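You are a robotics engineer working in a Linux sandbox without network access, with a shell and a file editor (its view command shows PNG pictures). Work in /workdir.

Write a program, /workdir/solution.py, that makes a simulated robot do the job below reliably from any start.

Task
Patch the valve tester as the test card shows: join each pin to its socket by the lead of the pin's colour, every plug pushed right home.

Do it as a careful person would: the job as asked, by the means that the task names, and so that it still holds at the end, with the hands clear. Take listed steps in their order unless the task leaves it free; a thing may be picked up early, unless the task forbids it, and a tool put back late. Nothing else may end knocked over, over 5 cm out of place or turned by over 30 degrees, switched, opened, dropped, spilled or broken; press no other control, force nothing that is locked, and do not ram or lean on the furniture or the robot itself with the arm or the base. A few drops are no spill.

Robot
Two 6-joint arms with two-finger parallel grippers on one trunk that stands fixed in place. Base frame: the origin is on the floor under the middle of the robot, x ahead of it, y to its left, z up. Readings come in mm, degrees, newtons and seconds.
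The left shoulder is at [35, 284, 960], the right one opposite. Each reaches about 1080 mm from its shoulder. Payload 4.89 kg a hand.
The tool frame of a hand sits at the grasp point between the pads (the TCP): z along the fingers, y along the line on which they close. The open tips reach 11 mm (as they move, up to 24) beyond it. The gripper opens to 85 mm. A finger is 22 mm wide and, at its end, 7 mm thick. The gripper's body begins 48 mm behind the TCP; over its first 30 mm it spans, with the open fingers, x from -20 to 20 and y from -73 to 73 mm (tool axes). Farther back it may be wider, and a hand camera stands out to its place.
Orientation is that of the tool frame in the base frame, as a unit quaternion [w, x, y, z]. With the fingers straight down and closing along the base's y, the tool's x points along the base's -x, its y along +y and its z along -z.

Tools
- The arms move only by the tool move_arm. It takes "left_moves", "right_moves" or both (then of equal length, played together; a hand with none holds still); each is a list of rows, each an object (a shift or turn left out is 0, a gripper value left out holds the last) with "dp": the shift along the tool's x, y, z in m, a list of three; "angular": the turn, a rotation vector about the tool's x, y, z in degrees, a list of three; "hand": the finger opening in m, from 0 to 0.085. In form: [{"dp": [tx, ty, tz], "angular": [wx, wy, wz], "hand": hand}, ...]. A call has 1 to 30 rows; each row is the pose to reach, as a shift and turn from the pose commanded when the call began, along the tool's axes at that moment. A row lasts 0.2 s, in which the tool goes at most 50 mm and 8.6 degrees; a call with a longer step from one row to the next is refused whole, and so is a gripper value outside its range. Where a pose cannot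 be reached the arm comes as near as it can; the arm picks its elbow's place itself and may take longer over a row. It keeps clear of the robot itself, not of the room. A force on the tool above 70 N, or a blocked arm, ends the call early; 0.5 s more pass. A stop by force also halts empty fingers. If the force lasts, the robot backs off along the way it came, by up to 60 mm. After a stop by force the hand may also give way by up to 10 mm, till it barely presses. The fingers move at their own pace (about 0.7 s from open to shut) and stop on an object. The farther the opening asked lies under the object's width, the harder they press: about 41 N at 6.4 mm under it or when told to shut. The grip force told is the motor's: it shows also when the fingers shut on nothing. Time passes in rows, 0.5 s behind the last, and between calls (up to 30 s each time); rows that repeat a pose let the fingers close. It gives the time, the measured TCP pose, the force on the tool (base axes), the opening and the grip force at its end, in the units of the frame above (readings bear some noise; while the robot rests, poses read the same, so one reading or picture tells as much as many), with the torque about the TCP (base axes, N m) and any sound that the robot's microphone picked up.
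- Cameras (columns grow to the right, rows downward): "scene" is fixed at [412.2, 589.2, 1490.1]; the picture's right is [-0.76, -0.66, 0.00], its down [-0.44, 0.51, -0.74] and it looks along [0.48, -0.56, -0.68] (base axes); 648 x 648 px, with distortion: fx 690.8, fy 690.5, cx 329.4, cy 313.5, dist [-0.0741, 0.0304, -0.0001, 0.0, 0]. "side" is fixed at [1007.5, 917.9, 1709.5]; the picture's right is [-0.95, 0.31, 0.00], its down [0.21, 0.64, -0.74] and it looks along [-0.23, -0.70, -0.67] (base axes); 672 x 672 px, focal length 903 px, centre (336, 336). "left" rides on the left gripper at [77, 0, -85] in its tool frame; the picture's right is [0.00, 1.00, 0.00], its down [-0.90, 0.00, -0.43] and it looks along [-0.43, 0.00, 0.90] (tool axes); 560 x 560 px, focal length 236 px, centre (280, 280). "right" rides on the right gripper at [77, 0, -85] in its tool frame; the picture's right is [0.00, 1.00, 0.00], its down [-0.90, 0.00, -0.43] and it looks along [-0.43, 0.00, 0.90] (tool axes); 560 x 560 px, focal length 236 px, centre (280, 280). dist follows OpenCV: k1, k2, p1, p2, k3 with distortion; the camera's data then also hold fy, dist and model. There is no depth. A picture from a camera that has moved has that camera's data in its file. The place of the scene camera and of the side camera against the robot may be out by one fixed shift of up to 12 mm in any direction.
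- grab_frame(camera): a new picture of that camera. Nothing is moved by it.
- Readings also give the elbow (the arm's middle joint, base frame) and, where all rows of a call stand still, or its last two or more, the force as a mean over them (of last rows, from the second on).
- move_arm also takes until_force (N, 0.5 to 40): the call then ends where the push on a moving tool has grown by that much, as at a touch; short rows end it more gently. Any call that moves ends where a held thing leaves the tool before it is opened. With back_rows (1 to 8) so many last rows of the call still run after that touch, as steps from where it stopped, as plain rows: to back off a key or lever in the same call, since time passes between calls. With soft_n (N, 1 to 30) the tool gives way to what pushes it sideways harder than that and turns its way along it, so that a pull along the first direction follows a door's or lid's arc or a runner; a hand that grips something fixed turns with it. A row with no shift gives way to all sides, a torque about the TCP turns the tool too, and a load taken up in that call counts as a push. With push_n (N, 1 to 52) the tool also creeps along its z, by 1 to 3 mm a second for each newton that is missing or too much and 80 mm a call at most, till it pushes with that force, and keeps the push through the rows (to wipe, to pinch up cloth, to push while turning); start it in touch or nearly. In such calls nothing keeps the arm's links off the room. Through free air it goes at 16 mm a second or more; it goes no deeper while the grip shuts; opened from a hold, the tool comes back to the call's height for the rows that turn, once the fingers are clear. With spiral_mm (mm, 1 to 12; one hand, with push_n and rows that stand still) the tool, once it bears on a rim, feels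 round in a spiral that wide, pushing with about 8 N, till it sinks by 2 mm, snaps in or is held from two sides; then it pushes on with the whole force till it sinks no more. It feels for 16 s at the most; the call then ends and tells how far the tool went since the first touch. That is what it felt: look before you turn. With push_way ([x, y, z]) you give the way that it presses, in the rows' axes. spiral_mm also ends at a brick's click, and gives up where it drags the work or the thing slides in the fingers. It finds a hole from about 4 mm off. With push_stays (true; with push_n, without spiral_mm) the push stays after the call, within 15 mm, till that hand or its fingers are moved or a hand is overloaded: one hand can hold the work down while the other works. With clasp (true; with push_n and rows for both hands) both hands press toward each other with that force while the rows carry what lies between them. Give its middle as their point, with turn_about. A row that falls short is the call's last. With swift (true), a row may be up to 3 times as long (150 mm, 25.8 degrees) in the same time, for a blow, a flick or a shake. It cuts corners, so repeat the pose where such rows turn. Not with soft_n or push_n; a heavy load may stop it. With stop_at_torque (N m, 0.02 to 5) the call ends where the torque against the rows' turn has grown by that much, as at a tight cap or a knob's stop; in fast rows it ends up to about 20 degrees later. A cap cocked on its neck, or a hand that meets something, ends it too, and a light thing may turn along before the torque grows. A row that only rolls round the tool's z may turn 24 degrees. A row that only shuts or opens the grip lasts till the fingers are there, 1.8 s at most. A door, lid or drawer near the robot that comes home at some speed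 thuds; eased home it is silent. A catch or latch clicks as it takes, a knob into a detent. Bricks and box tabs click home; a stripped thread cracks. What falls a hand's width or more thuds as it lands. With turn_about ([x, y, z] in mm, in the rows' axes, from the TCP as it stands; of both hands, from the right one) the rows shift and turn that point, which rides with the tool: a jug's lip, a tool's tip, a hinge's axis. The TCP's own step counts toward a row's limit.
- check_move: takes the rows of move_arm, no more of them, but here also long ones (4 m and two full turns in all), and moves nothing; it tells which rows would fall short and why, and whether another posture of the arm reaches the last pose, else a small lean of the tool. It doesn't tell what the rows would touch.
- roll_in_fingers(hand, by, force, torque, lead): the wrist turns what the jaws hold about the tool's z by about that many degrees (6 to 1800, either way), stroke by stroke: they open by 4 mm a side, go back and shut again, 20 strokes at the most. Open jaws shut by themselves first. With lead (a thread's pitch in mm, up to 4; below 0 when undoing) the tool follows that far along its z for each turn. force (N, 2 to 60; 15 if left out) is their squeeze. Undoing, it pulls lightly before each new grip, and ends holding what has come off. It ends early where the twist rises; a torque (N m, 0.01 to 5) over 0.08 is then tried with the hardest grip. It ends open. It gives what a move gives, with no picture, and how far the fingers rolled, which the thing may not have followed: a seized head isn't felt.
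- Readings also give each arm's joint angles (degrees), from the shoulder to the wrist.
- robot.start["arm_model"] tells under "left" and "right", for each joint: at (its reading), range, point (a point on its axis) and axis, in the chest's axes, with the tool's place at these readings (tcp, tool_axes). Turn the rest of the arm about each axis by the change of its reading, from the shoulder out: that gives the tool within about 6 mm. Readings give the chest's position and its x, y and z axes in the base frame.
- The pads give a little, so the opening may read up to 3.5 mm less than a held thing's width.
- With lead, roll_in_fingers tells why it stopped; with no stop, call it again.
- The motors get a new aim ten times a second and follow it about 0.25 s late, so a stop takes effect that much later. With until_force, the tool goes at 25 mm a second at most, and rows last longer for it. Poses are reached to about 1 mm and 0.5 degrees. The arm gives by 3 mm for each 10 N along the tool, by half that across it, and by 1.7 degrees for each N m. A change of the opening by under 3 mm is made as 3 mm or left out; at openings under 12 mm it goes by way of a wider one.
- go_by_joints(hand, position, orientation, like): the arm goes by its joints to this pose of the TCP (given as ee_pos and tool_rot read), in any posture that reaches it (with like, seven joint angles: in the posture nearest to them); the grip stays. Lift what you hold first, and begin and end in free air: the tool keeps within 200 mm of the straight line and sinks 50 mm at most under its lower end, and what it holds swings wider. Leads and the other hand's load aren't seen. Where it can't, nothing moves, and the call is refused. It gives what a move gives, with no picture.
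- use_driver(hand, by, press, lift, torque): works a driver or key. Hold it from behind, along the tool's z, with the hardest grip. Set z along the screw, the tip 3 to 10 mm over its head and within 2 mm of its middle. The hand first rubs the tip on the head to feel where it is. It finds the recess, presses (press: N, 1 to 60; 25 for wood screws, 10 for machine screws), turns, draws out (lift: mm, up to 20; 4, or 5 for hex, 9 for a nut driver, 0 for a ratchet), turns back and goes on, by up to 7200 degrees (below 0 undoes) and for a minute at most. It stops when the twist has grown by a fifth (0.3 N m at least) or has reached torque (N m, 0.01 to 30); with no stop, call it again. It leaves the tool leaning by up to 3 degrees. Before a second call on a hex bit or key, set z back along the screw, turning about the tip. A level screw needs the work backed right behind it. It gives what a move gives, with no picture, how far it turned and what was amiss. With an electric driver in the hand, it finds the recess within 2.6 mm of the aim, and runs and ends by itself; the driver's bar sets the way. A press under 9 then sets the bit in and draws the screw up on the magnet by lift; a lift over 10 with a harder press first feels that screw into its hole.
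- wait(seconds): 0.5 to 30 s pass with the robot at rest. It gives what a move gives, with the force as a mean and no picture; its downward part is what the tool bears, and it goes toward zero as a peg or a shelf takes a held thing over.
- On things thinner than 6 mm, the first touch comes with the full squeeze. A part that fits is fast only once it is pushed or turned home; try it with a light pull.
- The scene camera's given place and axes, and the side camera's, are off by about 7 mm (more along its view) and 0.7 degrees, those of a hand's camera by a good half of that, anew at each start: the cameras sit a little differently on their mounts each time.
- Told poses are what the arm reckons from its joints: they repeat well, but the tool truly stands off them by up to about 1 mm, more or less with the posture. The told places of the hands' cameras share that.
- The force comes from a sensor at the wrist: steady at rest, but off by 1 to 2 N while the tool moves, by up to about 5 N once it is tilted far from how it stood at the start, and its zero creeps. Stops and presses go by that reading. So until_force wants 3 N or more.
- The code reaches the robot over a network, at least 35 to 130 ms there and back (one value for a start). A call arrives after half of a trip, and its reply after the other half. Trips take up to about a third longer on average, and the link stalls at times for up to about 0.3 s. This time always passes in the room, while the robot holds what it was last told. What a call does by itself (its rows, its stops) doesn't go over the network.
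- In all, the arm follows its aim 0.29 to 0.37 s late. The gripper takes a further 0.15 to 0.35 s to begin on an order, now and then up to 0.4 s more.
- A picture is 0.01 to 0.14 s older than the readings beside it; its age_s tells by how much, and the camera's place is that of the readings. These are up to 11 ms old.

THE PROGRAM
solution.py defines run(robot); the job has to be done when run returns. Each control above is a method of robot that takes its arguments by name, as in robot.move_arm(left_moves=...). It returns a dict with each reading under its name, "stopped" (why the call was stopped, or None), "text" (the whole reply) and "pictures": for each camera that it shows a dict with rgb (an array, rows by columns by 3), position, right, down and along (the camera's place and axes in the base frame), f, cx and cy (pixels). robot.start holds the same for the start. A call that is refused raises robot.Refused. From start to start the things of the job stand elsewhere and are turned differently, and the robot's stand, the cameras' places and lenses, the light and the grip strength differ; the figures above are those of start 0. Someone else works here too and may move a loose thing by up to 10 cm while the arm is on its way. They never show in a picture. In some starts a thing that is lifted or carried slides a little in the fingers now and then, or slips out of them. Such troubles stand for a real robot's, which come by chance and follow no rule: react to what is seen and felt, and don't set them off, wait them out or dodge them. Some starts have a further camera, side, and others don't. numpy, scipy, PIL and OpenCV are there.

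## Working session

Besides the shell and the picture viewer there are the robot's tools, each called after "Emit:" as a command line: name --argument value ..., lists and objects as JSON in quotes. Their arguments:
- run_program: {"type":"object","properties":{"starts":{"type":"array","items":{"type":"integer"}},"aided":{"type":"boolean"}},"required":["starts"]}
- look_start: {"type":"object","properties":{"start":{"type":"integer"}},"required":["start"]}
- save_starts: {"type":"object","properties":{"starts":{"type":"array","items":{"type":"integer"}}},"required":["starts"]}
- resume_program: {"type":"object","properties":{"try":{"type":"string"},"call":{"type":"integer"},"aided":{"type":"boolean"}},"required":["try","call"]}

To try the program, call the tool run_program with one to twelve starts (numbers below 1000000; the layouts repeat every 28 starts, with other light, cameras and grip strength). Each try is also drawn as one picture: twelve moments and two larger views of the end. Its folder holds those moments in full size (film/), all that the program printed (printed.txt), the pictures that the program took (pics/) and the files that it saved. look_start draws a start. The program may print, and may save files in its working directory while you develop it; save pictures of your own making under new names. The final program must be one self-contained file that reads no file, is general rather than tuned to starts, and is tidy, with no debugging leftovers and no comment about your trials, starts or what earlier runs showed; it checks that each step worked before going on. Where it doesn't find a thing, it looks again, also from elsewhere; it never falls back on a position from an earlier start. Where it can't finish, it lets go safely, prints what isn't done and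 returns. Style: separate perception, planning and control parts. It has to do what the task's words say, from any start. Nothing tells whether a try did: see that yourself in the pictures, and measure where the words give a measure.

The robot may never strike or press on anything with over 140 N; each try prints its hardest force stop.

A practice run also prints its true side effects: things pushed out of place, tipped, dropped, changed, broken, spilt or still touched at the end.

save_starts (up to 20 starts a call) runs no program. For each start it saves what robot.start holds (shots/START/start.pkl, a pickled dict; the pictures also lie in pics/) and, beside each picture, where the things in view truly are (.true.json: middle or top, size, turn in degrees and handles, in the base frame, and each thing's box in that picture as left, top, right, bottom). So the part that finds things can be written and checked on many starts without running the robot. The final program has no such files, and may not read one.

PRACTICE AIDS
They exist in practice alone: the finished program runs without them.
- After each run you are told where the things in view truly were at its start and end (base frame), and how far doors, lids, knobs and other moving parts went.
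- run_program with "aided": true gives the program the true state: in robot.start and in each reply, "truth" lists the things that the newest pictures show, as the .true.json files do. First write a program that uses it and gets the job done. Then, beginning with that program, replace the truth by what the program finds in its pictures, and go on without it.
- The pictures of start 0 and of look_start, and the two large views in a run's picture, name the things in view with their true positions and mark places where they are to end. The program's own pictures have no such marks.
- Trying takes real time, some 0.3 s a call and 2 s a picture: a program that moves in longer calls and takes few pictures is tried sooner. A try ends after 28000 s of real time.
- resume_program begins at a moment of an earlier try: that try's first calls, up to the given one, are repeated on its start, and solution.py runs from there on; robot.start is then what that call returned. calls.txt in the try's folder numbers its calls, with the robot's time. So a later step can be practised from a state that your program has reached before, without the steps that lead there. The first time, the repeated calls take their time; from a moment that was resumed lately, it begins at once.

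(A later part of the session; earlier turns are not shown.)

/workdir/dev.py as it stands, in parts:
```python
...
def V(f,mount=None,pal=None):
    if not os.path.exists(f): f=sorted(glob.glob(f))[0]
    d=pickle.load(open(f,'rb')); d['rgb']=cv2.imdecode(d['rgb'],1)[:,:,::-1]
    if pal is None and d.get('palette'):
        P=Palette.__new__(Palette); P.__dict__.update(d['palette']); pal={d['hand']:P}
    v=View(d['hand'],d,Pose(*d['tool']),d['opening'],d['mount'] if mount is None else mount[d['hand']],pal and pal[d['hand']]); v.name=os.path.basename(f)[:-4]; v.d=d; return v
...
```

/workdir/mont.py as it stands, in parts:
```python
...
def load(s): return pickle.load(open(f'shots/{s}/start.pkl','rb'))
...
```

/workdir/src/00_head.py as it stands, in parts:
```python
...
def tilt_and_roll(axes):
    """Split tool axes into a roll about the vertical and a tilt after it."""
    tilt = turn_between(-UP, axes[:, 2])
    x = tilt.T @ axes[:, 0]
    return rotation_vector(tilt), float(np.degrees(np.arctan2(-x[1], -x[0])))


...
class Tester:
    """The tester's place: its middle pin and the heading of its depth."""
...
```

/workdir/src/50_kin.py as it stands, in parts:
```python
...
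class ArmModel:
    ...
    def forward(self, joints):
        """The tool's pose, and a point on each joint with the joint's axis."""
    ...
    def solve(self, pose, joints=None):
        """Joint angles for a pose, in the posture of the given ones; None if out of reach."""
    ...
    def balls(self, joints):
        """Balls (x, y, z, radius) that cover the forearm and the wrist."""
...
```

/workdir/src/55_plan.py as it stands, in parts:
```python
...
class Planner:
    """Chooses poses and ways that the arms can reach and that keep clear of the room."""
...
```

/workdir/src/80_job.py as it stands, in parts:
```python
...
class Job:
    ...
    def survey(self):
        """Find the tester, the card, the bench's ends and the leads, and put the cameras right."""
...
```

```bash
cd /workdir && ls runs | tail -12 && grep -n "" runs/013_start6/log.txt | sed -n '/===== yellow/,/===== /p' | cut -c1-330 | head -120
```

```text
009_start6
010_start6
011_start6
012_start6
013_start10
013_start19
013_start2
013_start25
013_start4
013_start5
013_start6
013_start8
205:===== yellow
206:pick yellow Plug(mid [ 651.3 -346.   745.4] ax [0.37 0.93 0.  ]) [[18.6 -7.3  0. ], -111.44] 0.00
207:   [159] pick_up t=293.9 real=362 n=26  R [ 651.  -349.   826.7] e=1.4/0.3 F=[ 0.  -0.3  0.3] o=26.5  
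208:   [160] snap s054_right_pick_up_yellow
209:pick yellow Plug(mid [ 651.5 -344.7  745.4] ax [ 0.37  0.93 -0.  ]) [[18.6 -7.4  0. ], -111.75] 0.03
210:   [161] pick_up t=295.5 real=364 n=3  R [ 649.6 -348.5  781.9] e=0.5/0.2 F=[ 0.2 -0.7  0.9] o=26.5  
211:   [162] pick_up t=297.4 real=365 n=6 {'until_force': 4} R [ 650.  -348.2  766.2] e=0.3/0.3 F=[-0.8 -1.   1.8] o=26.5  
212:   [163] pick_up t=298.7 real=366 n=1  R [ 650.  -348.3  766.7] e=0.5/0.0 F=[ 0.1 -0.2  3.1] o=11.5  
213:grip right Plug(mid [-3.5  0.  21.3] ax [0.94 0.   0.34])
214:   [164] pick_up t=301.0 real=369 n=8  R [ 649.6 -348.3  825. ] e=1.1/0.3 F=[ 0.1 -0.7 -0.1] o=11.5  
215:   [165] snap s055_right_pick_up_yellow
216:   [166] lift t=304.7 real=376 n=14  R [ 650.1 -349.  1073.5] e=0.9/0.0 F=[-0.1 -0.2  0.2] o=11.5  
217:   [167] present t=311.8 real=386 n=28  R [ 560.5  -80.9 1130.7] e=0.8/0.3 F=[ 0.9 -0.5  0. ] o=11.5  
218:   [168] present t=318.1 real=396 n=28  R [ 790.3  187.3 1065.2] e=1.3/0.2 F=[ 0.1 -0.2  0.4] o=11.5  
219:   [169] watch_hanging t=320.2 real=399 n=6  L [674.9 303.3 903.1] e=0.4/0.3 F=[-1.2 -1.9  0. ] o=45.5  
220:   [171] snap s056_left_watch_hanging_yellow
221:   [172] watch_hanging t=326.1 real=405 n=3  L [648.6 238.3 902.9] e=0.5/0.4 F=[-0.7 -1.2 -0.2] o=45.5  
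222:   [173] snap s057_left_watch_hanging_yellow
223:hanging Plug(mid [740.9 248.  834.6] ax [ 0.19 -0.12 -0.98]) 0.78 expected [729.1 244.  830.2] held Plug(mid [ 794.1  196.1 1045.8] ax [ 0.77 -0.56 -0.3 ])
224:   [174] take_hanging t=328.0 real=407 n=4  L [695.8 269.  880.1] e=0.9/0.5 F=[-1.9 -1.8 -0.8] o=45.5  
225:   [175] snap s058_left_take_hanging_yellow
226:refit Plug(mid [740.2 248.  835. ] ax [ 0.23 -0.12 -0.97]) 0.70
227:   [176] take_hanging t=330.1 real=410 n=6  L [729.4 251.9 849.1] e=0.9/0.2 F=[-2.4 -1.6 -1.2] o=45.5  
228:   [177] settle t=331.0 real=411 n=1  L [729.7 253.4 849. ] e=0.8/0.2 F=[-2.1 -1.8 -1. ] o=45.5  
229:   [178] take_hanging t=333.2 real=413 n=1  L [729.6 253.4 848.9] e=0.1/0.0 F=[-2.1 -2.1 -0.8] o=12.1  
230:grip left Plug(mid [ 4.4  0.  17.8] ax [ 0.63 -0.    0.78])
231:   [179] snap s059_left_take_hanging_yellow
232:TAKEN 12.10 Plug(mid [739.7 248.6 838.1] ax [ 0.23 -0.12 -0.97]) 39.40 [-2.  -0.4 -2.5] 0.71
233:swing margin 25.76
234:   [180] let_hang t=338.9 real=423 n=24  L [ 758.   309.6 1030.1] e=0.7/0.2 F=[ 0.1  1.  -0.4] o=12.1 R [718.5 220.7 861.3] e=0.6/0.3 F=[ 0.3 -0.6  1.8] o=11.5  
235:   [181] release t=340.4 real=425 n=1  R [718.6 220.6 861. ] e=0.3/0.2 F=[ 0.2 -0.7  1.4] o=45.2  
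236:   [182] release t=342.3 real=427 n=6  R [702.7 186.7 908.2] e=0.8/0.1 F=[ 0.4 -0.6  0.3] o=45.2  
237:   [183] watch_hanging t=343.4 real=428 n=2  R [729.9 163.9 903.8] e=0.7/0.2 F=[ 0.2 -1.   0.9] o=45.2  
238:   [185] snap s060_right_watch_hanging_yellow
239:   [186] watch_hanging t=349.4 real=434 n=3  R [666.9 192.7 903.7] e=0.6/0.4 F=[ 1.  -1.2  1.1] o=45.2  
240:   [187] snap s061_right_watch_hanging_yellow
241:hanging Plug(mid [731.8 239.9 822.8] ax [ 0.2   0.13 -0.97]) 0.95 expected [729.2 244.1 831.3] held Plug(mid [ 761.2  312.8 1015.2] ax [ 0.31  0.66 -0.68])
242:   [188] take_hanging t=351.3 real=436 n=4  R [705.3 197.1 869.1] e=0.8/0.3 F=[ 1.1 -0.4  1.4] o=45.2  
243:   [189] snap s062_right_take_hanging_yellow
244:refit Plug(mid [731.5 239.4 823.5] ax [ 0.2   0.13 -0.97]) 0.94
245:   [190] take_hanging t=353.4 real=439 n=6  R [725.7 231.2 837.5] e=0.8/0.4 F=[ 0.3 -0.8  0.9] o=45.2  
246:   [191] settle t=354.3 real=439 n=1  R [725.  230.6 838.6] e=0.8/0.4 F=[ 0.5 -0.8  0.6] o=45.2  
247:   [192] settle t=355.2 real=440 n=1  R [725.2 230.8 837.7] e=0.4/0.4 F=[ 0.7 -0.8  1.2] o=45.2  
248:   [193] take_hanging t=356.7 real=442 n=1  R [725.4 229.9 837.5] e=0.9/0.6 F=[ 0.6 -0.5  1.3] o=12.1  
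249:grip right Plug(mid [ 3.6  0.  17.6] ax [0.62 0.   0.78])
250:   [194] snap s063_right_take_hanging_yellow
251:TAKEN 12.10 Plug(mid [732.7 239.1 823.2] ax [ 0.19  0.11 -0.98]) 39.89 [ 0.8 -0.8 -0. ] 0.74
252:ways {left: [[5.44, -15.00], [0.08, -15.00]], right: [[0.26, -75.00], [0.08, 15.00]]} right
253:pair margin 10.78
254:   [195] plug_first t=361.7 real=450 n=20  L [679.5 195.4 984.4] e=0.8/0.3 F=[-2.3 -0.9 -1.6] o=12.1 R [ 774.9   88.7 1000.2] e=0.7/0.4 F=[ 0.5 -0.1  0.3] o=12.1  
255:   [196] plug_first t=364.6 real=455 n=11  L [672.2 -42.9 985.9] e=0.8/0.5 F=[-2.7 -1.1 -2. ] o=12.1 R [ 767.9 -148.7 1000.2] e=0.7/0.4 F=[ 0.4 -0.1  0.8] o=12.1  
256:   [197] plug_first t=367.5 real=462 n=11  L [709.6 -41.9 882.9] e=0.7/0.3 F=[-2.4 -1.5 -1.7] o=12.1 R [ 816.8 -149.   865.2] e=1.0/0.2 F=[ 0.3 -0.8  1.5] o=12.1  
257:   [198] snap s064_right_feel_panel_yellow
258:hover [ 1.4 -0.5 -0.1] 8 [25.3 -0.7 44. ] 40.23 0.78
259:   [199] feel_panel t=368.9 real=466 n=2  R [ 816.3 -148.3  855.4] e=0.8/0.4 F=[ 0.2 -0.8  1.6] o=12.1  
260:   [200] sink t=371.8 real=473 n=16 {'until_force': 6} R [ 820.5 -148.5  843.5] e=12.7/0.2 F=[0.3 0.  1.9] o=12.1 STOP stopped in row 12 (right hand): the force on the tool changed by as much as was asked; the commanded pose now lies on the row's li 
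261:   [201] snap s065_right_feel_panel_yellow
262:touch 1.30 [ 1.4 -0.3  0. ] 4 [26.  -0.8 41.4] 42.43 0.72
263:   [202] find_hole t=373.3 real=478 n=3  R [ 824.9 -148.6  847.4] e=0.5/0.1 F=[ 0.2 -0.2  1. ] o=12.1  
264:   [203] sink t=375.9 real=484 n=8 {'until_force': 7} R [ 827.5 -149.5  839. ] e=2.9/0.0 F=[ 0.1 -0.3  1.3] o=12.1 STOP stopped in row 8 (right hand): the force on the tool changed by as much as was asked; the commanded pose now lies on the row's lin 
265:DAB [0. 0.] [6.32] [ 0.6 -0.1]
266:   [204] snap s066_right_plug_in_yellow
267:   [205] sink t=379.7 real=495 n=23 {'until_force': 24} R [ 831.6 -149.   828.1] e=24.5/0.2 F=[-2.6 -1.3  3.4] o=12.1 STOP stopped in row 16 (right hand): the force on the tool changed by as much as was asked; the commanded pose now lies on the row's li [heard: snap]
268:PUSH 24 17.96 True
269:   [206] snap s067_right_plug_in_yellow
270:   [207] release t=381.5 real=500 n=1  R [ 831.4 -149.1  828.3] e=0.3/0.0 F=[0.4 0.  1.7] o=22.3  
271:   [208] release t=384.4 real=506 n=11  R [ 770.6 -246.4  922.5] e=1.6/0.2 F=[ 0.7 -0.3  0.9] o=22.9  
272:   [209] rest t=387.9 real=510 n=14  R [ 599.5 -319.4 1020.4] e=0.9/0.2 F=[0.8 0.6 0. ] o=22.9  
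273:   [210] plug_second t=390.5 real=515 n=9  L [761.3 -36.4 840.8] e=0.4/0.2 F=[-2.7 -0.8 -1.7] o=11.5  
274:   [211] snap s068_left_feel_panel_yellow
275:hover [-0.6 -0.2  0.4] 13 [22.6 -0.4 41.1] 38.99 0.75
276:   [212] feel_panel t=391.8 real=517 n=2  L [764.4 -31.7 834.9] e=0.6/0.3 F=[-2.8 -0.6 -1.7] o=11.5  
277:   [213] sink t=394.8 real=523 n=17 {'until_force': 6} L [768.7 -31.3 823.1] e=13.6/0.0 F=[-2.7 -0.3 -1.4] o=11.5 STOP stopped in row 13 (left hand): the force on the tool changed by as much as was asked; the commanded pose now lies on the row's lin 
278:   [214] snap s069_left_feel_panel_yellow
279:touch 0.45 [-0.8 -0.   0.3] 10 [26.7 -0.3 37.2] 47.95 0.77
280:   [215] find_hole t=396.5 real=527 n=4  L [765.2 -35.4 823.1] e=0.7/0.4 F=[-3.  -0.5 -2.4] o=11.5  
281:   [216] sink t=398.3 real=531 n=7 {'until_force': 7} L [767.6 -36.4 820.4] e=7.9/0.5 F=[-2.6 -0.6 -2.6] o=11.5 STOP stopped in row 6 (left hand): the force on the tool changed by as much as was asked; the commanded pose now lies on the row's line 
282:   [217] sink t=399.8 real=534 n=5 {'until_force': 9} L [768.4 -36.3 819.3] e=6.5/0.4 F=[ 0.6 -0.1 -2.8] o=11.5 STOP stopped in row 5 (left hand): the force on the tool changed by as much as was asked; the commanded pose now lies on the row's line 
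283:   [218] sink t=401.5 real=537 n=5 {'until_force': 9} L [769.3 -36.5 816.5] e=3.5/0.4 F=[-1.4 -0.6  2.9] o=11.5  
284:DAB [0. 0.] [1.16, 2.53, 5.39] [-1.8 -0.1]
285:   [219] snap s070_left_plug_in_yellow
286:   [220] sink t=405.0 real=544 n=24 {'until_force': 24} L [771.1 -36.3 808.3] e=28.8/1.0 F=[-10.2   1.8   2.4] o=11.5 STOP stopped in row 15 (left hand): the arm was blocked (forearm on something outside); the commanded pose is now the measured one [hardest press of base, trunk or arm so far: 136 N, stops so far: 1]
287:PUSH 24 13.54 False
288:   [221] sink t=406.0 real=545 n=19 {'until_force': 40} L [771.  -36.3 808.5] e=29.2/0.2 F=[-10.3   1.5   2.6] o=11.5 STOP stopped in row 2 (left hand): the arm was blocked (forearm on something outside); the commanded pose is now the measured one [hardest press of base, trunk or arm so far: 136 N, stops so far: 2]
289:PUSH 40 13.32 False
290:   [222] push_home t=407.4 real=547 n=3 {'push_n': 52, 'spiral_mm': 1} L [771.1 -36.1 808.9] e=0.5/0.1 F=[-10.3   1.2   1.5] o=11.5 STOP stopped in row 3 (left hand): the arm was blocked (forearm on something outside); the commanded pose is now the measured one [the left tool went since the first touch: [-0.2, 0.0, 0.3], har
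291:PUSH 52 12.96 False
292:   [223] snap s071_left_plug_in_yellow
293:   [224] plug_in t=410.1 real=553 n=10  L [761.2 -36.8 838.8] e=2.2/0.1 F=[-3.6 -1.  -3. ] o=11.5  [hardest press of base, trunk or arm so far: 136 N, stops so far: 3]
294:SETBACK yellow the plug does not go home
295:   [226] snap s072_left_patch_yellow
296:   [227] snap s073_right_patch_yellow
297:   [228] snap s074_scene_patch_yellow.jpg
298:   truth [[[840.00, -140.00, 811.00], 85.00, 20], [[776.00, -39.00, 826.00], 13.00, 18]]
299:   [229] plug_second t=415.9 real=564 n=15  L [763.5 -30.8 841. ] e=0.1/0.2 F=[-2.1 -3.  -1.1] o=11.5  [hardest press of base, trunk or arm so far: 136 N, stops so far: 3]
300:   [230] snap s075_left_feel_panel_yellow
301:hover [-0.6 -0.2  0.6] 11 [27.6 -0.1 35.6] 50.47 0.73
302:   [231] feel_panel t=417.3 real=567 n=2  L [769.5 -27.  835.2] e=1.0/0.3 F=[-2.6 -3.6 -1.6] o=11.5  [hardest press of base, trunk or arm so far: 136 N, stops so far: 3]
303:   [232] sink t=420.0 real=572 n=17 {'until_force': 6} L [774.  -27.3 824. ] e=14.5/0.1 F=[-2.5 -3.3  0.2] o=11.5 STOP stopped in row 11 (left hand): the force on the tool changed by as much as was asked; the commanded pose now lies on the row's lin [hardest press of base, trunk or arm so far: 136 N, stops so far: 3]
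304:   [233] snap s076_left_feel_panel_yellow
305:touch -0.48 [-0.8 -0.4  0.6] 10 [28.4 -0.3 35.4] 52.00 0.72
306:   [234] find_hole t=421.5 real=575 n=3  L [768.4 -30.8 824.3] e=0.4/0.3 F=[-2.5 -3.8 -1.8] o=11.5  [hardest press of base, trunk or arm so far: 136 N, stops so far: 3]
307:   [235] sink t=423.9 real=579 n=8 {'until_force': 7} L [771.  -29.5 816.4] e=3.4/0.2 F=[-3.  -3.3 -1.9] o=11.5 STOP stopped in row 8 (left hand): the force on the tool changed by as much as was asked; the commanded pose now lies on the row's line [hardest press of base, trunk or arm so far: 136 N, stops so far: 3]
308:DAB [0. 0.] [5.84] [ 1.1 -0.1]
309:   [236] snap s077_left_plug_in_yellow
310:   [237] sink t=427.9 real=585 n=23 {'until_force': 24} L [775.1 -29.5 805. ] e=24.5/0.4 F=[-4.4 -1.7  0.4] o=11.5 STOP stopped in row 17 (left hand): the force on the tool changed by as much as was asked; the commanded pose now lies on the row's lin [heard: snap, hardest press of base, trunk or arm so far: 136 N, stops so f
311:PUSH 24 17.90 True
312:   [238] snap s078_left_plug_in_yellow
313:   [239] release t=429.2 real=587 n=1  L [775.7 -30.5 804. ] e=1.5/0.2 F=[-2.9 -3.9 -1.5] o=23.2  [hardest press of base, trunk or arm so far: 136 N, stops so far: 3]
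314:   [240] release t=432.1 real=589 n=11  L [680.5  65.9 868.1] e=1.1/0.2 F=[-2.6 -3.8 -1.5] o=23.2  [hardest press of base, trunk or arm so far: 136 N, stops so far: 3]
315:===== grey
```

```bash
cd /workdir && cat dev.py show.py crop.py; ls runs/013_start6 | head -20; cat runs/013_start6/printed.txt | head -40
```

```text
import glob,pickle,time,os,sys,json,re
exec(''.join(open(f).read() for f in sorted(glob.glob('/workdir/src/[0-9]*.py'))))
np.set_printoptions(precision=1, suppress=True, linewidth=200)
def V(f,mount=None,pal=None):
    if not os.path.exists(f): f=sorted(glob.glob(f))[0]
    d=pickle.load(open(f,'rb')); d['rgb']=cv2.imdecode(d['rgb'],1)[:,:,::-1]
    if pal is None and d.get('palette'):
        P=Palette.__new__(Palette); P.__dict__.update(d['palette']); pal={d['hand']:P}
    v=View(d['hand'],d,Pose(*d['tool']),d['opening'],d['mount'] if mount is None else mount[d['hand']],pal and pal[d['hand']]); v.name=os.path.basename(f)[:-4]; v.d=d; return v
def bgr(a): return np.ascontiguousarray(np.clip(a,0,255).astype(np.uint8)[:,:,::-1])
def tile(ims,cols,out):
    h=max(i.shape[0] for i in ims); w=max(i.shape[1] for i in ims)
    ims=[cv2.copyMakeBorder(i if i.ndim==3 else cv2.cvtColor(i,cv2.COLOR_GRAY2BGR),0,h-i.shape[0],0,w-i.shape[1],0) for i in ims]
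    while len(ims)%cols: ims.append(ims[0]*0)
    cv2.imwrite(out,np.vstack([np.hstack(ims[i:i+cols]) for i in range(0,len(ims),cols)]))
def calib(run):
    o,y,m=pickle.load(open(run+'/calib.pkl','rb'))[:3]; return Tester(o,y),m
def draw(im,v,plug,col=(0,255,255),k=1,off=(0,0)):
    side=unit(np.cross(plug.axis,plug.middle-v.position))
    pts=[plug.at(s)+side*t for s,t in [(0,0),(17.5,0),(17.5,6),(47.5,6),(47.5,-6),(17.5,-6),(17.5,0)]]
    cv2.polylines(im,[np.round(((v.project(np.array(pts))-off+0.5)*k-0.5)*16).astype(np.int32)],False,col,1,cv2.LINE_AA,4)
def truth(s):
    out={}
    for f in glob.glob(f'/workdir/shots/{s%28}/pics/*.true.json'):
        for t in json.load(open(f))['things']:
            if t['name'].endswith('plug'): out[tuple(t['centre'])]=t
    return list(out.values())
from dev import *
out,cols,size=sys.argv[1],int(sys.argv[2]),int(sys.argv[3]); ims=[]
for f in sys.argv[4:]:
    im=bgr(V(f).rgb) if f.endswith('pkl') else cv2.imread(f)
    im=cv2.resize(im,(size,size),interpolation=cv2.INTER_CUBIC if size>im.shape[0] else cv2.INTER_AREA)
    cv2.putText(im,f.split('start')[-1][:-4],(4,14),0,0.45,(255,255,255),1); ims.append(im)
tile(ims,cols,out)
from dev import *
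# crop.py out cols x0 y0 x1 y1 k files...
out,cols=sys.argv[1],int(sys.argv[2]); x0,y0,x1,y1,k=map(int,sys.argv[3:8]); ims=[]
for f in sys.argv[8:]:
    im=bgr(V(f).rgb) if f.endswith('pkl') else cv2.imread(f)
    im=cv2.resize(im[y0:y1,x0:x1],None,fx=k,fy=k,interpolation=cv2.INTER_CUBIC)
    im=(255*(im/255.)**0.75).astype(np.uint8)
    cv2.putText(im,f.split('start')[-1][:-4].replace('take_hanging','th').replace('plug_in','pi'),(2,12),0,0.4,(255,255,255),1); ims.append(im)
tile(ims,cols,out)
calls.txt
film
film.png
log.txt
pics
printed.txt
s001_left_survey.pkl
s002_left_views_from.pkl
s003_left_views_from.pkl
s004_left_views_from.pkl
s005_left_views_from.pkl
s006_left_views_from.pkl
s007_left_survey.pkl
s008_left_views_from.pkl
s009_left_views_from.pkl
s010_right_views_from.pkl
s011_right_views_from.pkl
s012_right_views_from.pkl
s013_right_views_from.pkl
s014_right_views_from.pkl
yellow lead: the plug does not go home
brown lead: the hanging plug does not keep still
brown lead: the hanging plug does not keep still
orange lead: the hanging plug was not caught well
orange lead: the plug has shifted in the fingers
orange lead: the pin does not find its hole
orange lead: the plug has shifted in the fingers
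orange lead: the hanging plug was not caught well
green lead: the pin does not find its hole
green lead: the plug has shifted in the fingers
green lead: a move ended early (it fell short)
green lead: a move ended early (it fell short)
green lead: a move ended early (stopped in row 11 (right hand): the force on the tool passed its limit at 81 N (the readings are from after the stop); the commanded pose is now the measured one)
green lead: a move ended early (it fell short)
green lead: a move ended early (it fell short)
green lead: a move ended early (stopped in row 10 (right hand): the held thing left the tool; the commanded pose is now the measured one)
green lead: the plug has shifted in the fingers
failed ['_green'] Setback('the plug has shifted in the fingers')
```

```bash
cd /workdir && cat > t21.py <<'E'
from dev import *
def plan_for(run,start):
    st=pickle.load(open(f'shots/{start%28}/start.pkl','rb'))
    p=Planner(st); o,y,m,_=pickle.load(open(run+'/survey.pkl','rb')); p.tester=Tester(o,y)
    return p
if __name__=='__main__':
  for run,start,names in (('runs/013_start6',6,['s069*','s071*','s078*']),('runs/013_start2',2,['s10[3-6]*pkl'])):
    p=plan_for(run,start); print(run,p.tester.origin,p.tester.yaw,[l for l in open(run+'/log.txt') if l.startswith('room')])
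    for n in names:
      for f in sorted(glob.glob(run+'/'+n)):
        if 'touch' in f: continue
        v=V(f); print(v.name,v.tool.p,tilt_and_roll(v.tool.R)); j=p.models[v.hand].solve(v.tool); print(' joints',j)
        if j is not None: print(p.models[v.hand].forward(j)[1]); b=p.models[v.hand].balls(j); print(b[:,2]-b[:,3]-740)
E
python t21.py; grep -n "" runs/013_start2/log.txt | grep -B14 -A6 "arm was blocked" | cut -c1-300 | head -60;  grep  -B10 -A3 "hardest" runs/013_start19/log.txt | cut -c1-300 | head -20; python show.py v/a.png 2 648 runs/013_start6/s074* runs/013_start6/s071*
```

```text
runs/013_start6 [791.1 -72.6 781.9] 0.42858583215487134 ['room [1005.6  -47.2  838.9] 0.36 600.00 -644.00\n']
s069_left_feel_panel_yellow [768.7 -31.3 823.1] (array([-10.9, -57.6,   0. ]), -16.89247888369298)
 joints [ 27.4  57.9  87.  202.5 104.2   2.7]
[[  60.2  420.1  960.2]
 [  -3.3  297.6  960.2]
 [ 376.7  248.  1185.7]
 [ 576.4  144.4  864.8]
 [ 517.9   31.7  864.7]
 [ 649.5   -8.8  897.1]]
[375.7 313.5 237.2 157.   62.8  78.8  64.7 121.  151.2]
s071_left_plug_in_yellow [771.1 -36.1 808.9] (array([-13.3, -67.4,  -0. ]), -16.711582037719072)
 joints [ 28.   65.1  83.8 216.7 105.6   0.7]
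[[  60.2  420.1  960.2]
 [  -4.6  298.3  960.2]
 [ 397.1  232.8 1139.4]
 [ 576.2  137.4  804.1]
 [ 516.6   25.4  804.1]
 [ 641.2  -10.4  860.5]]
[329.4 263.6 183.7  99.9   2.1  18.1   4.1  64.4  98.8]
s078_left_plug_in_yellow [775.1 -29.5 805. ] (array([-46.3, -45.8,   0. ]), -63.607073615563046)
 joints [ 15.4  62.1  88.  212.   63.1 -31.9]
[[  60.2  420.1  960.2]
 [  23.5  287.1  960.2]
 [ 420.6  313.5 1158.8]
 [ 608.8  261.6  819. ]
 [ 575.1  139.2  819. ]
 [ 684.3   62.2  865.2]]
[348.8 281.9 200.9 116.   17.   33.   19.   77.1 109.2]
runs/013_start2 [ 798.7 -131.8  783.2] 9.216723366987821 ['room [1018.6 -118.5  848.1] 0.38 652.00 -692.00\n']
s103_left_feel_panel_grey [811.7 -89.1 860. ] (array([-25.2, -67.6,  -0. ]), -32.33886939874775)
 joints [ 27.4  65.5  73.8 211.4  96.6  -9.7]
[[  60.1  420.1  960.2]
 [  -3.5  297.6  960.2]
 [ 400.2  235.9 1136.5]
 [ 626.9  118.4  839.1]
 [ 568.5    5.6  839.1]
 [ 685.   -41.8  903.5]]
[326.5 270.1 199.8 125.4  37.1  53.1  39.1 100.6 136.1]
s104_left_feel_panel_grey [825.1 -83.4 862.8] (array([-28. , -71.9,   0. ]), -32.83697607369437)
 joints [ 26.2  68.5  70.7 216.4  94.8 -10.5]
[[  60.1  420.1  960.2]
 [  -0.9  296.3  960.2]
 [ 411.8  239.1 1115.9]
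 [ 641.4  126.   818.9]
 [ 585.3   12.1  818.9]
 [ 696.   -33.1  894.2]]
[305.9 249.6 179.4 105.1  16.9  32.9  18.9  81.6 118.3]
s105_left_plug_in_grey [825.1 -83.4 862.8] (array([-28. , -71.9,   0. ]), -32.83697607369437)
 joints [ 26.2  68.5  70.7 216.4  94.8 -10.5]
[[  60.1  420.1  960.2]
 [  -0.9  296.3  960.2]
 [ 411.8  239.1 1115.9]
 [ 641.4  126.   818.9]
 [ 585.3   12.1  818.9]
 [ 696.   -33.1  894.2]]
[305.9 249.6 179.4 105.1  16.9  32.9  18.9  81.6 118.3]
s106_left_patch_grey [824.3 -83.9 864.7] (array([-28.1, -72. ,   0. ]), -32.878451846247366)
 joints [ 26.3  68.3  70.9 216.4  94.8 -10.5]
[[  60.1  420.1  960.2]
 [  -1.   296.3  960.2]
 [ 411.1  238.9 1117.2]
 [ 640.8  125.6  820.5]
 [ 584.6   11.7  820.5]
 [ 695.2  -33.5  895.9]]
[307.2 251.  180.9 106.7  18.5  34.5  20.5  83.2 119.9]
472:   [357] sink t=664.9 real=1034 n=5 {'until_force': 9} L [818.1 -90.1 839.2] e=7.8/0.4 F=[0.8 0.5 0.5] o=12.1 STOP stopped in row 5 (left hand): the force on the tool changed by as much as was asked; the commanded pose now lies on the row's line 
473:DAB [-0.8  1.3] [1.10, 1.17] [-0.3  0.9]
474:   [358] snap s099_left_plug_in_grey
475:   [359] plug_in t=667.2 real=1040 n=7  L [812.2 -91.4 859.3] e=1.3/0.6 F=[ 0.8  1.3 -0.4] o=11.7  
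476:SETBACK grey the pin does not find its hole
477:   [361] snap s100_left_patch_grey
478:   [362] snap s101_right_patch_grey
479:   [363] snap s102_scene_patch_grey.jpg
480:   truth []
481:ways {left: [[8.10, 35.00], [0.08, -15.00]], right: [[3.39, 15.00], [18.27, 55.00]]} left
482:   [364] plug_first t=670.8 real=1049 n=4  L [811.7 -89.1 860. ] e=1.3/0.1 F=[-0.1 -0.3 -0.6] o=11.7 R [ 727.9 -208.7  885.5] e=0.7/0.2 F=[ 0.1 -0.1 -0.9] o=12.3  
483:   [365] snap s103_left_feel_panel_grey
484:hover [-1.   0.4  0.7] 9 [31.9  0.2 32. ] 59.38 0.76
485:   [366] feel_panel t=672.2 real=1052 n=2  L [817.4 -82.7 852.6] e=0.6/0.2 F=[-0.6 -0.5  0.1] o=11.7  
486:   [367] sink t=675.6 real=1060 n=16 {'until_force': 6} L [820.2 -82.9 858.1] e=30.1/0.4 F=[-0.6  0.  -0.3] o=11.7 STOP stopped in row 10 (left hand): the arm was blocked (forearm on something outside); the commanded pose is now the measured one [hardest press of base, trunk or arm so far: 80 N,
487:   [368] sink t=679.4 real=1068 n=19 {'until_force': 12} L [825.1 -83.4 862.8] e=33.2/0.4 F=[-0.3 -0.5 -0.1] o=11.7 STOP stopped in row 12 (left hand): the arm was blocked (forearm on something outside); the commanded pose is now the measured one [hardest press of base, trunk or arm so far: 81 N
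488:   [369] snap s104_left_feel_panel_grey
489:touch -18.70 [-1.   0.6  0.5] 8 [46.6 -0.  44.5] 56.37 0.49
490:   [370] snap s105_left_plug_in_grey
491:   [371] plug_in t=680.7 real=1071 n=1  L [824.3 -83.9 864.8] e=0.4/0.1 F=[-0.1 -0.4  0. ] o=11.7  [hardest press of base, trunk or arm so far: 81 N, stops so far: 2]
492:SETBACK grey the plug has shifted in the fingers
493:   [373] snap s106_left_patch_grey
   [281] snap s089_right_feel_panel_brown
hover [ 0.2  0.4 -0.2] 9 [22.7 -1.3 43. ] 37.74 0.81
   [282] feel_panel t=523.1 real=692 n=2  R [813.8  74.  836.1] e=0.8/0.3 F=[ 2.8 -0.8 -2. ] o=12.0  
   [283] sink t=526.0 real=697 n=17 {'until_force': 6} R [819.2  73.2 823.9] e=13.4/0.2 F=[ 1.5 -0.6 -0.3] o=12.0 STOP stopped in row 12 (right hand): the force on the tool changed by as much as was asked; the commanded pose now lies on the row's li 
   [284] snap s090_right_feel_panel_brown
touch 0.60 [ 0.4  0.5 -0.2] 9 [27.9 -1.2 38.3] 48.51 0.83
   [285] find_hole t=527.7 real=701 n=4  R [816.6  67.3 824.5] e=0.5/0.2 F=[ 2.4 -0.4 -1.8] o=12.0  
   [286] sink t=530.0 real=705 n=8 {'until_force': 7} R [820.2  66.9 816.6] e=2.7/0.4 F=[2.7 0.6 3.9] o=12.0  
DAB [0. 0.] [6.30] [-0.5 -0.2]
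   [287] snap s091_right_plug_in_brown
   [288] sink t=532.9 real=711 n=23 {'until_force': 24} R [824.1  66.9 806.6] e=25.5/0.5 F=[  7.3  -3.1 -12.1] o=12.0 STOP stopped in row 12 (right hand): the arm was blocked (forearm on something outside); the commanded pose is now the measured one [heard: snap, hardest press of base, trunk or arm 
PUSH 24 17.01 True
   [289] snap s092_right_plug_in_brown
   [290] release t=535.1 real=716 n=1  R [823.7  66.7 807.7] e=1.2/0.4 F=[ 2.1  0.2 -1. ] o=23.2  [hardest press of base, trunk or arm so far: 140 N, stops so far: 1]
   [291] release t=538.0 real=717 n=11  R [688.   53.1 859.8] e=4.3/0.7 F=[ 3.  -0.1 -1.4] o=23.2  [hardest press of base, trunk or arm so far: 140 N, stops so far: 1]
===== red
pick red Plug(mid [ 884.6 -323.4  746.2] ax [-0.01  1.    0.  ]) [[20.   0.2  0. ], -89.36] 0.00
   [292] pick_up t=544.4 real=721 n=26  R [ 823.6 -327.   977.4] e=1.3/0.3 F=[ 0.  -0.3 -0.7] o=26.4  [hardest press of base, trunk or arm so far: 140 N, stops so far: 1]
   [293] pick_up t=546.2 real=722 n=6  R [ 885.1 -326.4  827.2] e=1.1/0.4 F=[ 0.6 -0.6 -0.6] o=26.4  [hardest press of base, trunk or arm so far: 140 N, stops so far: 1]
   [294] snap s093_right_pick_up_red
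```

View /workdir/v/a.png

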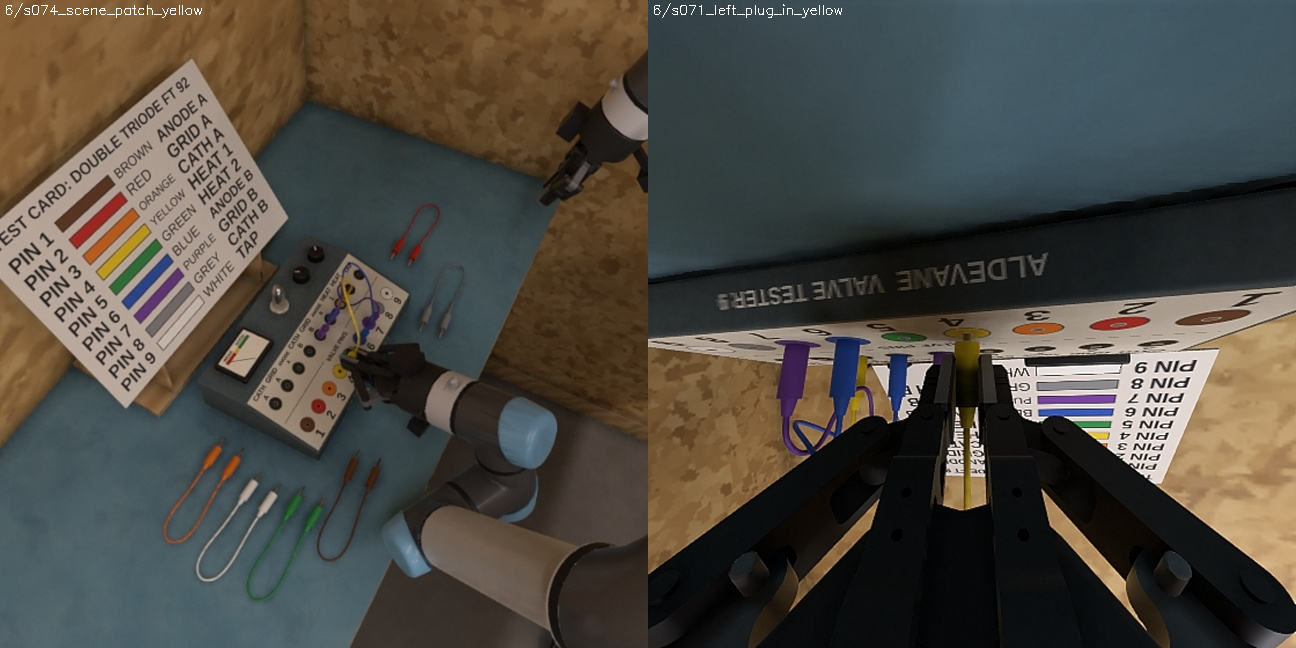

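```bash
cd /workdir && grep -B7 "does not keep still" runs/013_start4/log.txt | cut -c1-220 | head -30; ls runs/013_start4 | grep brown | head -24
```

```text
   [331] snap s104_left_watch_hanging_brown
   [332] watch_hanging t=610.2 real=821 n=3  L [667.1 299.5 904.8] e=1.0/0.2 F=[-0.1  0.7 -0.3] o=45.2  
   [333] snap s105_left_watch_hanging_brown
hanging Plug(mid [762.  318.6 841.2] ax [ 0.34 -0.02 -0.94]) 0.61 expected [747.2 305.1 832.7] held Plug(mid [ 819.4  267.9 1029.4] ax [ 0.75 -0.38 -0.54])
   [334] take_hanging t=613.1 real=826 n=5  L [708.4 335.3 881. ] e=1.2/0.2 F=[-0.6  0.2  0.1] o=45.2  
   [335] snap s106_left_take_hanging_brown
refit Plug(mid [761.9 318.8 840.5] ax [ 0.44 -0.04 -0.9 ]) 0.50
SETBACK brown the hanging plug does not keep still
--
   [342] snap s110_left_watch_hanging_brown
   [343] watch_hanging t=623.1 real=838 n=3  L [666.3 307.4 905.2] e=0.7/0.3 F=[ 0.   0.7 -0.3] o=45.2  
   [344] snap s111_left_watch_hanging_brown
hanging Plug(mid [763.  319.1 838.5] ax [ 0.48 -0.14 -0.87]) 0.67 expected [747.3 305.1 832.6] held Plug(mid [ 819.5  267.9 1029.3] ax [ 0.75 -0.38 -0.54])
   [345] take_hanging t=626.8 real=844 n=9  L [700.4 324.5 862. ] e=0.3/0.2 F=[-1.1  0.   0. ] o=45.2  
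   [346] snap s112_left_take_hanging_brown
refit Plug(mid [762.8 319.1 837.9] ax [ 0.5  -0.19 -0.84]) 0.45
SETBACK brown the hanging plug does not keep still
--
   [371] snap s123_left_watch_hanging_brown
   [372] watch_hanging t=661.8 real=885 n=3  L [666.2 298.8 904.2] e=1.7/0.3 F=[-0.2  0.7  0.2] o=45.2  
   [373] snap s124_left_watch_hanging_brown
hanging Plug(mid [760.7 319.8 842.8] ax [ 0.38 -0.02 -0.93]) 0.64 expected [747.3 305.  832.6] held Plug(mid [ 819.5  267.8 1029.3] ax [ 0.75 -0.38 -0.54])
   [374] take_hanging t=664.6 real=890 n=5  L [707.1 337.2 880.9] e=1.4/0.3 F=[-0.9  0.1 -0.1] o=45.2  
   [375] snap s125_left_take_hanging_brown
refit Plug(mid [761.  319.9 843.2] ax [ 0.38 -0.02 -0.92]) 0.45
SETBACK brown the hanging plug does not keep still
--
   [382] snap s129_left_watch_hanging_brown
   [383] watch_hanging t=674.6 real=901 n=3  L [666.8 307.4 904.8] e=0.9/0.3 F=[-0.1  0.6 -0.4] o=45.2  
   [384] snap s130_left_watch_hanging_brown
s093_left_pick_up_brown.pkl
s094_left_patch_brown.pkl
s095_right_patch_brown.pkl
s096_scene_patch_brown.jpg
s097_left_search_brown.pkl
s098_left_pick_up_brown.pkl
s099_left_pick_up_brown.pkl
s100_right_watch_hanging_brown.pkl
s101_right_watch_hanging_brown.pkl
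s102_right_take_hanging_brown.pkl
s103_right_take_hanging_brown.pkl
s104_left_watch_hanging_brown.pkl
s105_left_watch_hanging_brown.pkl
s106_left_take_hanging_brown.pkl
s107_left_patch_brown.pkl
s108_right_patch_brown.pkl
s109_scene_patch_brown.jpg
s110_left_watch_hanging_brown.pkl
s111_left_watch_hanging_brown.pkl
s112_left_take_hanging_brown.pkl
s113_left_patch_brown.pkl
s114_right_patch_brown.pkl
s115_scene_patch_brown.jpg
s116_left_watch_hanging_brown.pkl
```

```bash
cd /workdir && grep -h "^refit\|^hanging" runs/013_start*/log.txt | awk '{ if ($1=="refit") print "refit", $NF }' | sort | uniq -c | awk '{printf "%s:%s ", $3,$1}'; echo; for s in 2 6 25; do grep -B3 "does not keep still" runs/013_start$s/log.txt | grep "snap\|refit"; done
```

```text
0.44:2 0.45:2 0.46:1 0.48:1 0.50:1 0.52:1 0.53:3 0.55:2 0.58:1 0.59:3 0.60:2 0.61:1 0.62:3 0.63:3 0.65:2 0.66:4 0.67:3 0.68:3 0.70:2 0.71:2 0.72:2 0.73:1 0.74:4 0.75:1 0.76:1 0.77:1 0.78:5 0.79:2 0.80:3 0.81:2 0.82:6 0.83:4 0.84:1 0.85:10 0.86:6 0.87:5 0.88:8 0.89:6 0.90:3 0.91:7 0.92:3 0.93:1 0.94:4 0.95:2 0.96:1 0.97:1 
   [385] snap s111_left_take_hanging_grey
refit Plug(mid [772.4 198.9 837.8] ax [ 0.36 -0.09 -0.93]) 0.52
   [347] snap s105_left_take_hanging_brown
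refit Plug(mid [733.2 246.5 835.9] ax [ 0.42 -0.13 -0.9 ]) 0.53
   [358] snap s111_left_take_hanging_brown
refit Plug(mid [733.5 246.7 837.5] ax [ 0.3  -0.05 -0.95]) 0.48
   [758] snap s195_left_take_hanging_orange
refit Plug(mid [780.5 312.4 840.5] ax [ 0.51 -0.1  -0.85]) 0.53
```

```bash
cd /workdir && r=runs/013_start; python show.py v/a.png 3 520 ${r}4/s100_* ${r}4/s104_* ${r}4/s106_* ${r}2/s111_* ${r}6/s105_* ${r}25/s195_*
```

```text
(no output)
```

View /workdir/v/a.png

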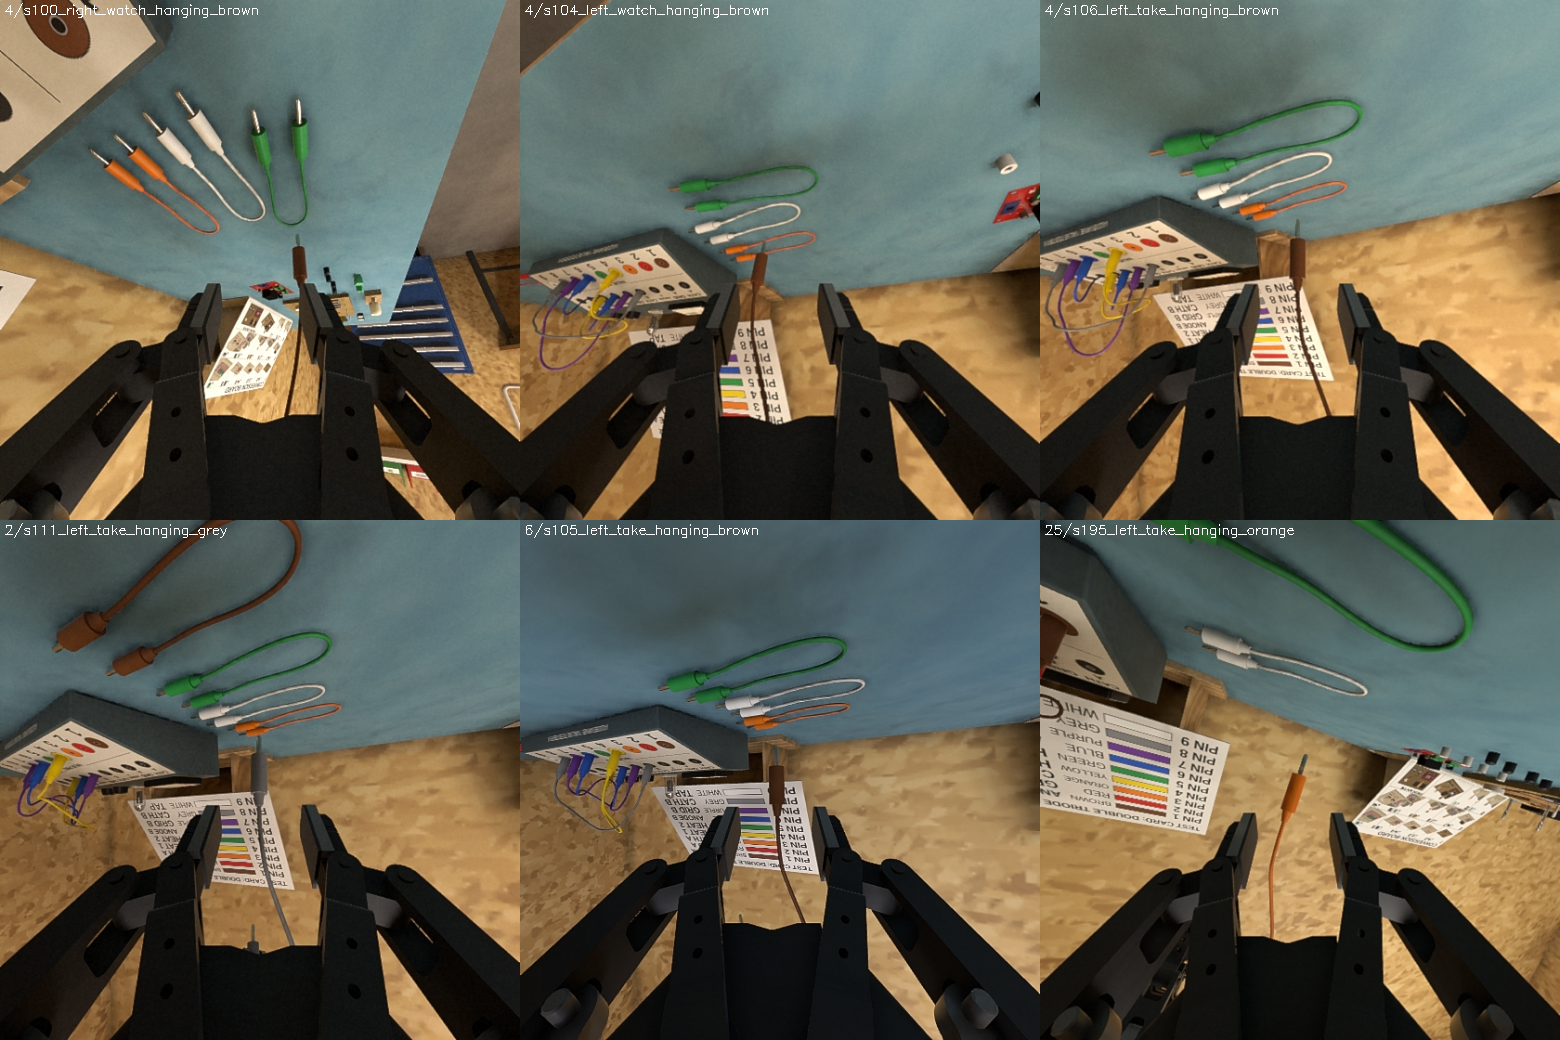

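```bash
cd /workdir && r=runs/013_start; grep -A12 "\[793\]" ${r}8/log.txt | cut -c1-200; grep "^order" ${r}8/log.txt; python show.py v/a.png 3 520 ${r}8/s224_* ${r}8/s226_* ${r}8/s227_* ${r}25/s227_* ${r}25/s229_* ${r}25/s230_*
```

```text
   [793] sink t=1471.4 real=2540 n=8 {'until_force': 7} R [ 784.6 -219.7  838. ] e=0.9/0.2 F=[-2.1 -0.2  2.4] o=11.6  
DAB [0. 0.] [8.41] [0.1 0.1]
   [794] snap s223_right_plug_in_green
   [795] sink t=1474.9 real=2552 n=22 {'until_force': 24} R [ 788.1 -219.2  829.1] e=24.5/0.1 F=[-3.4  0.5  3.1] o=11.6 STOP stopped in row 14 (right hand): the force on the tool changed by as much as
PUSH 24 17.97 True
   [796] snap s224_right_plug_in_green
   [797] release t=1476.9 real=2559 n=1  R [ 787.6 -218.6  829.1] e=0.8/0.0 F=[-0.5  1.6  1.1] o=23.2  
   [798] release t=1479.8 real=2572 n=11  R [ 730.8 -305.3  915.3] e=16.3/2.1 F=[  4.7  27.7 -17.3] o=22.3  
SETBACK green a move ended early (it fell short)
   [800] snap s225_left_patch_green
   [801] snap s226_right_patch_green
   [802] snap s227_scene_patch_green.jpg
   truth [[[799.00, -270.00, 811.00], -26.00, 21], [[675.00, -122.00, 870.00], 174.00, 20]]
order [blue, purple, yellow, grey, brown, red, orange, green, white]
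```

View /workdir/v/a.png

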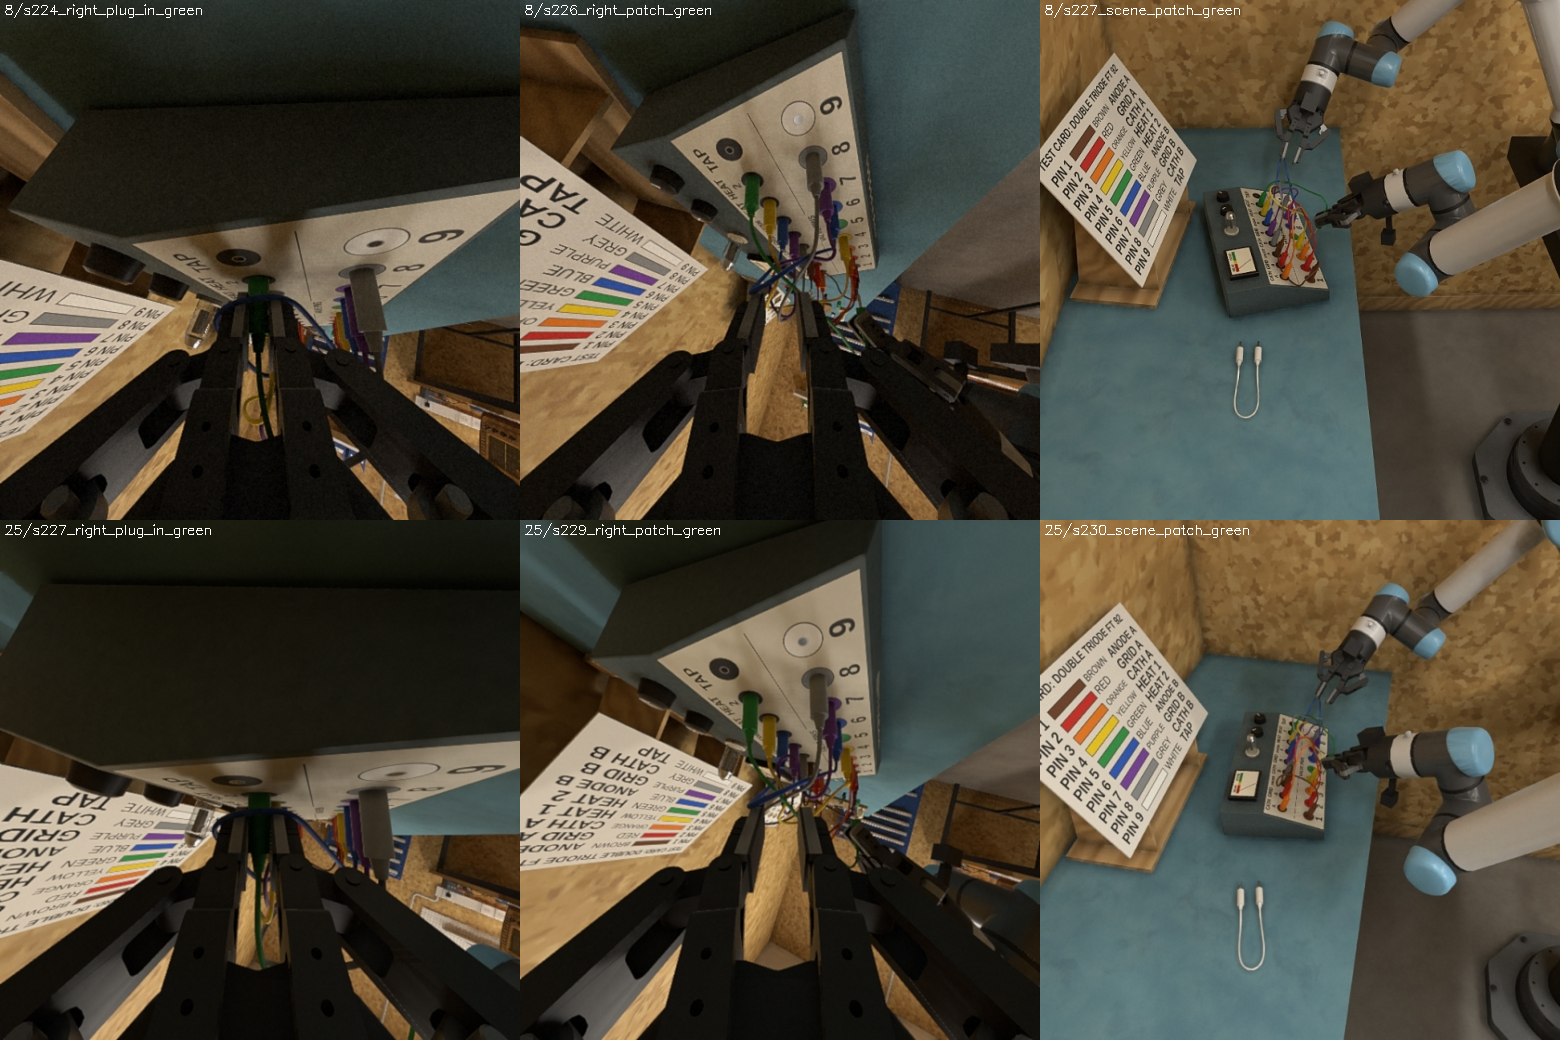

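```bash
cd /workdir && r=runs/013_start; ls ${r}10 | grep _end; python -c "
import pickle
s=pickle.load(open('shots/0/start.pkl','rb')); print(s['arm_model']['left']['range'], s['arm_model']['left']['at'])"; python show.py v/a.png 3 520 ${r}10/s*_end.pkl $(ls ${r}8/s*feel_panel_yellow.pkl | head -1) $(ls ${r}8/s*feel_panel_green.pkl | head -1); python crop.py v/b.png 2 180 230 380 400 4 ${r}8/s226_* ${r}25/s229_*
```

```text
s203_left_run_end.pkl
s204_left_run_end.pkl
s205_right_run_end.pkl
s206_right_run_end.pkl
[[-170.0, 170.0], [-95.0, 112.0], [0.0, 0.0], [2.0, 164.0], [-66.0, 273.0], [-170.0, 170.0], [-175.0, 175.0]] [10.26, 0.73, 0.0, 94.83, 95.53, 89.98, 10.26]
```

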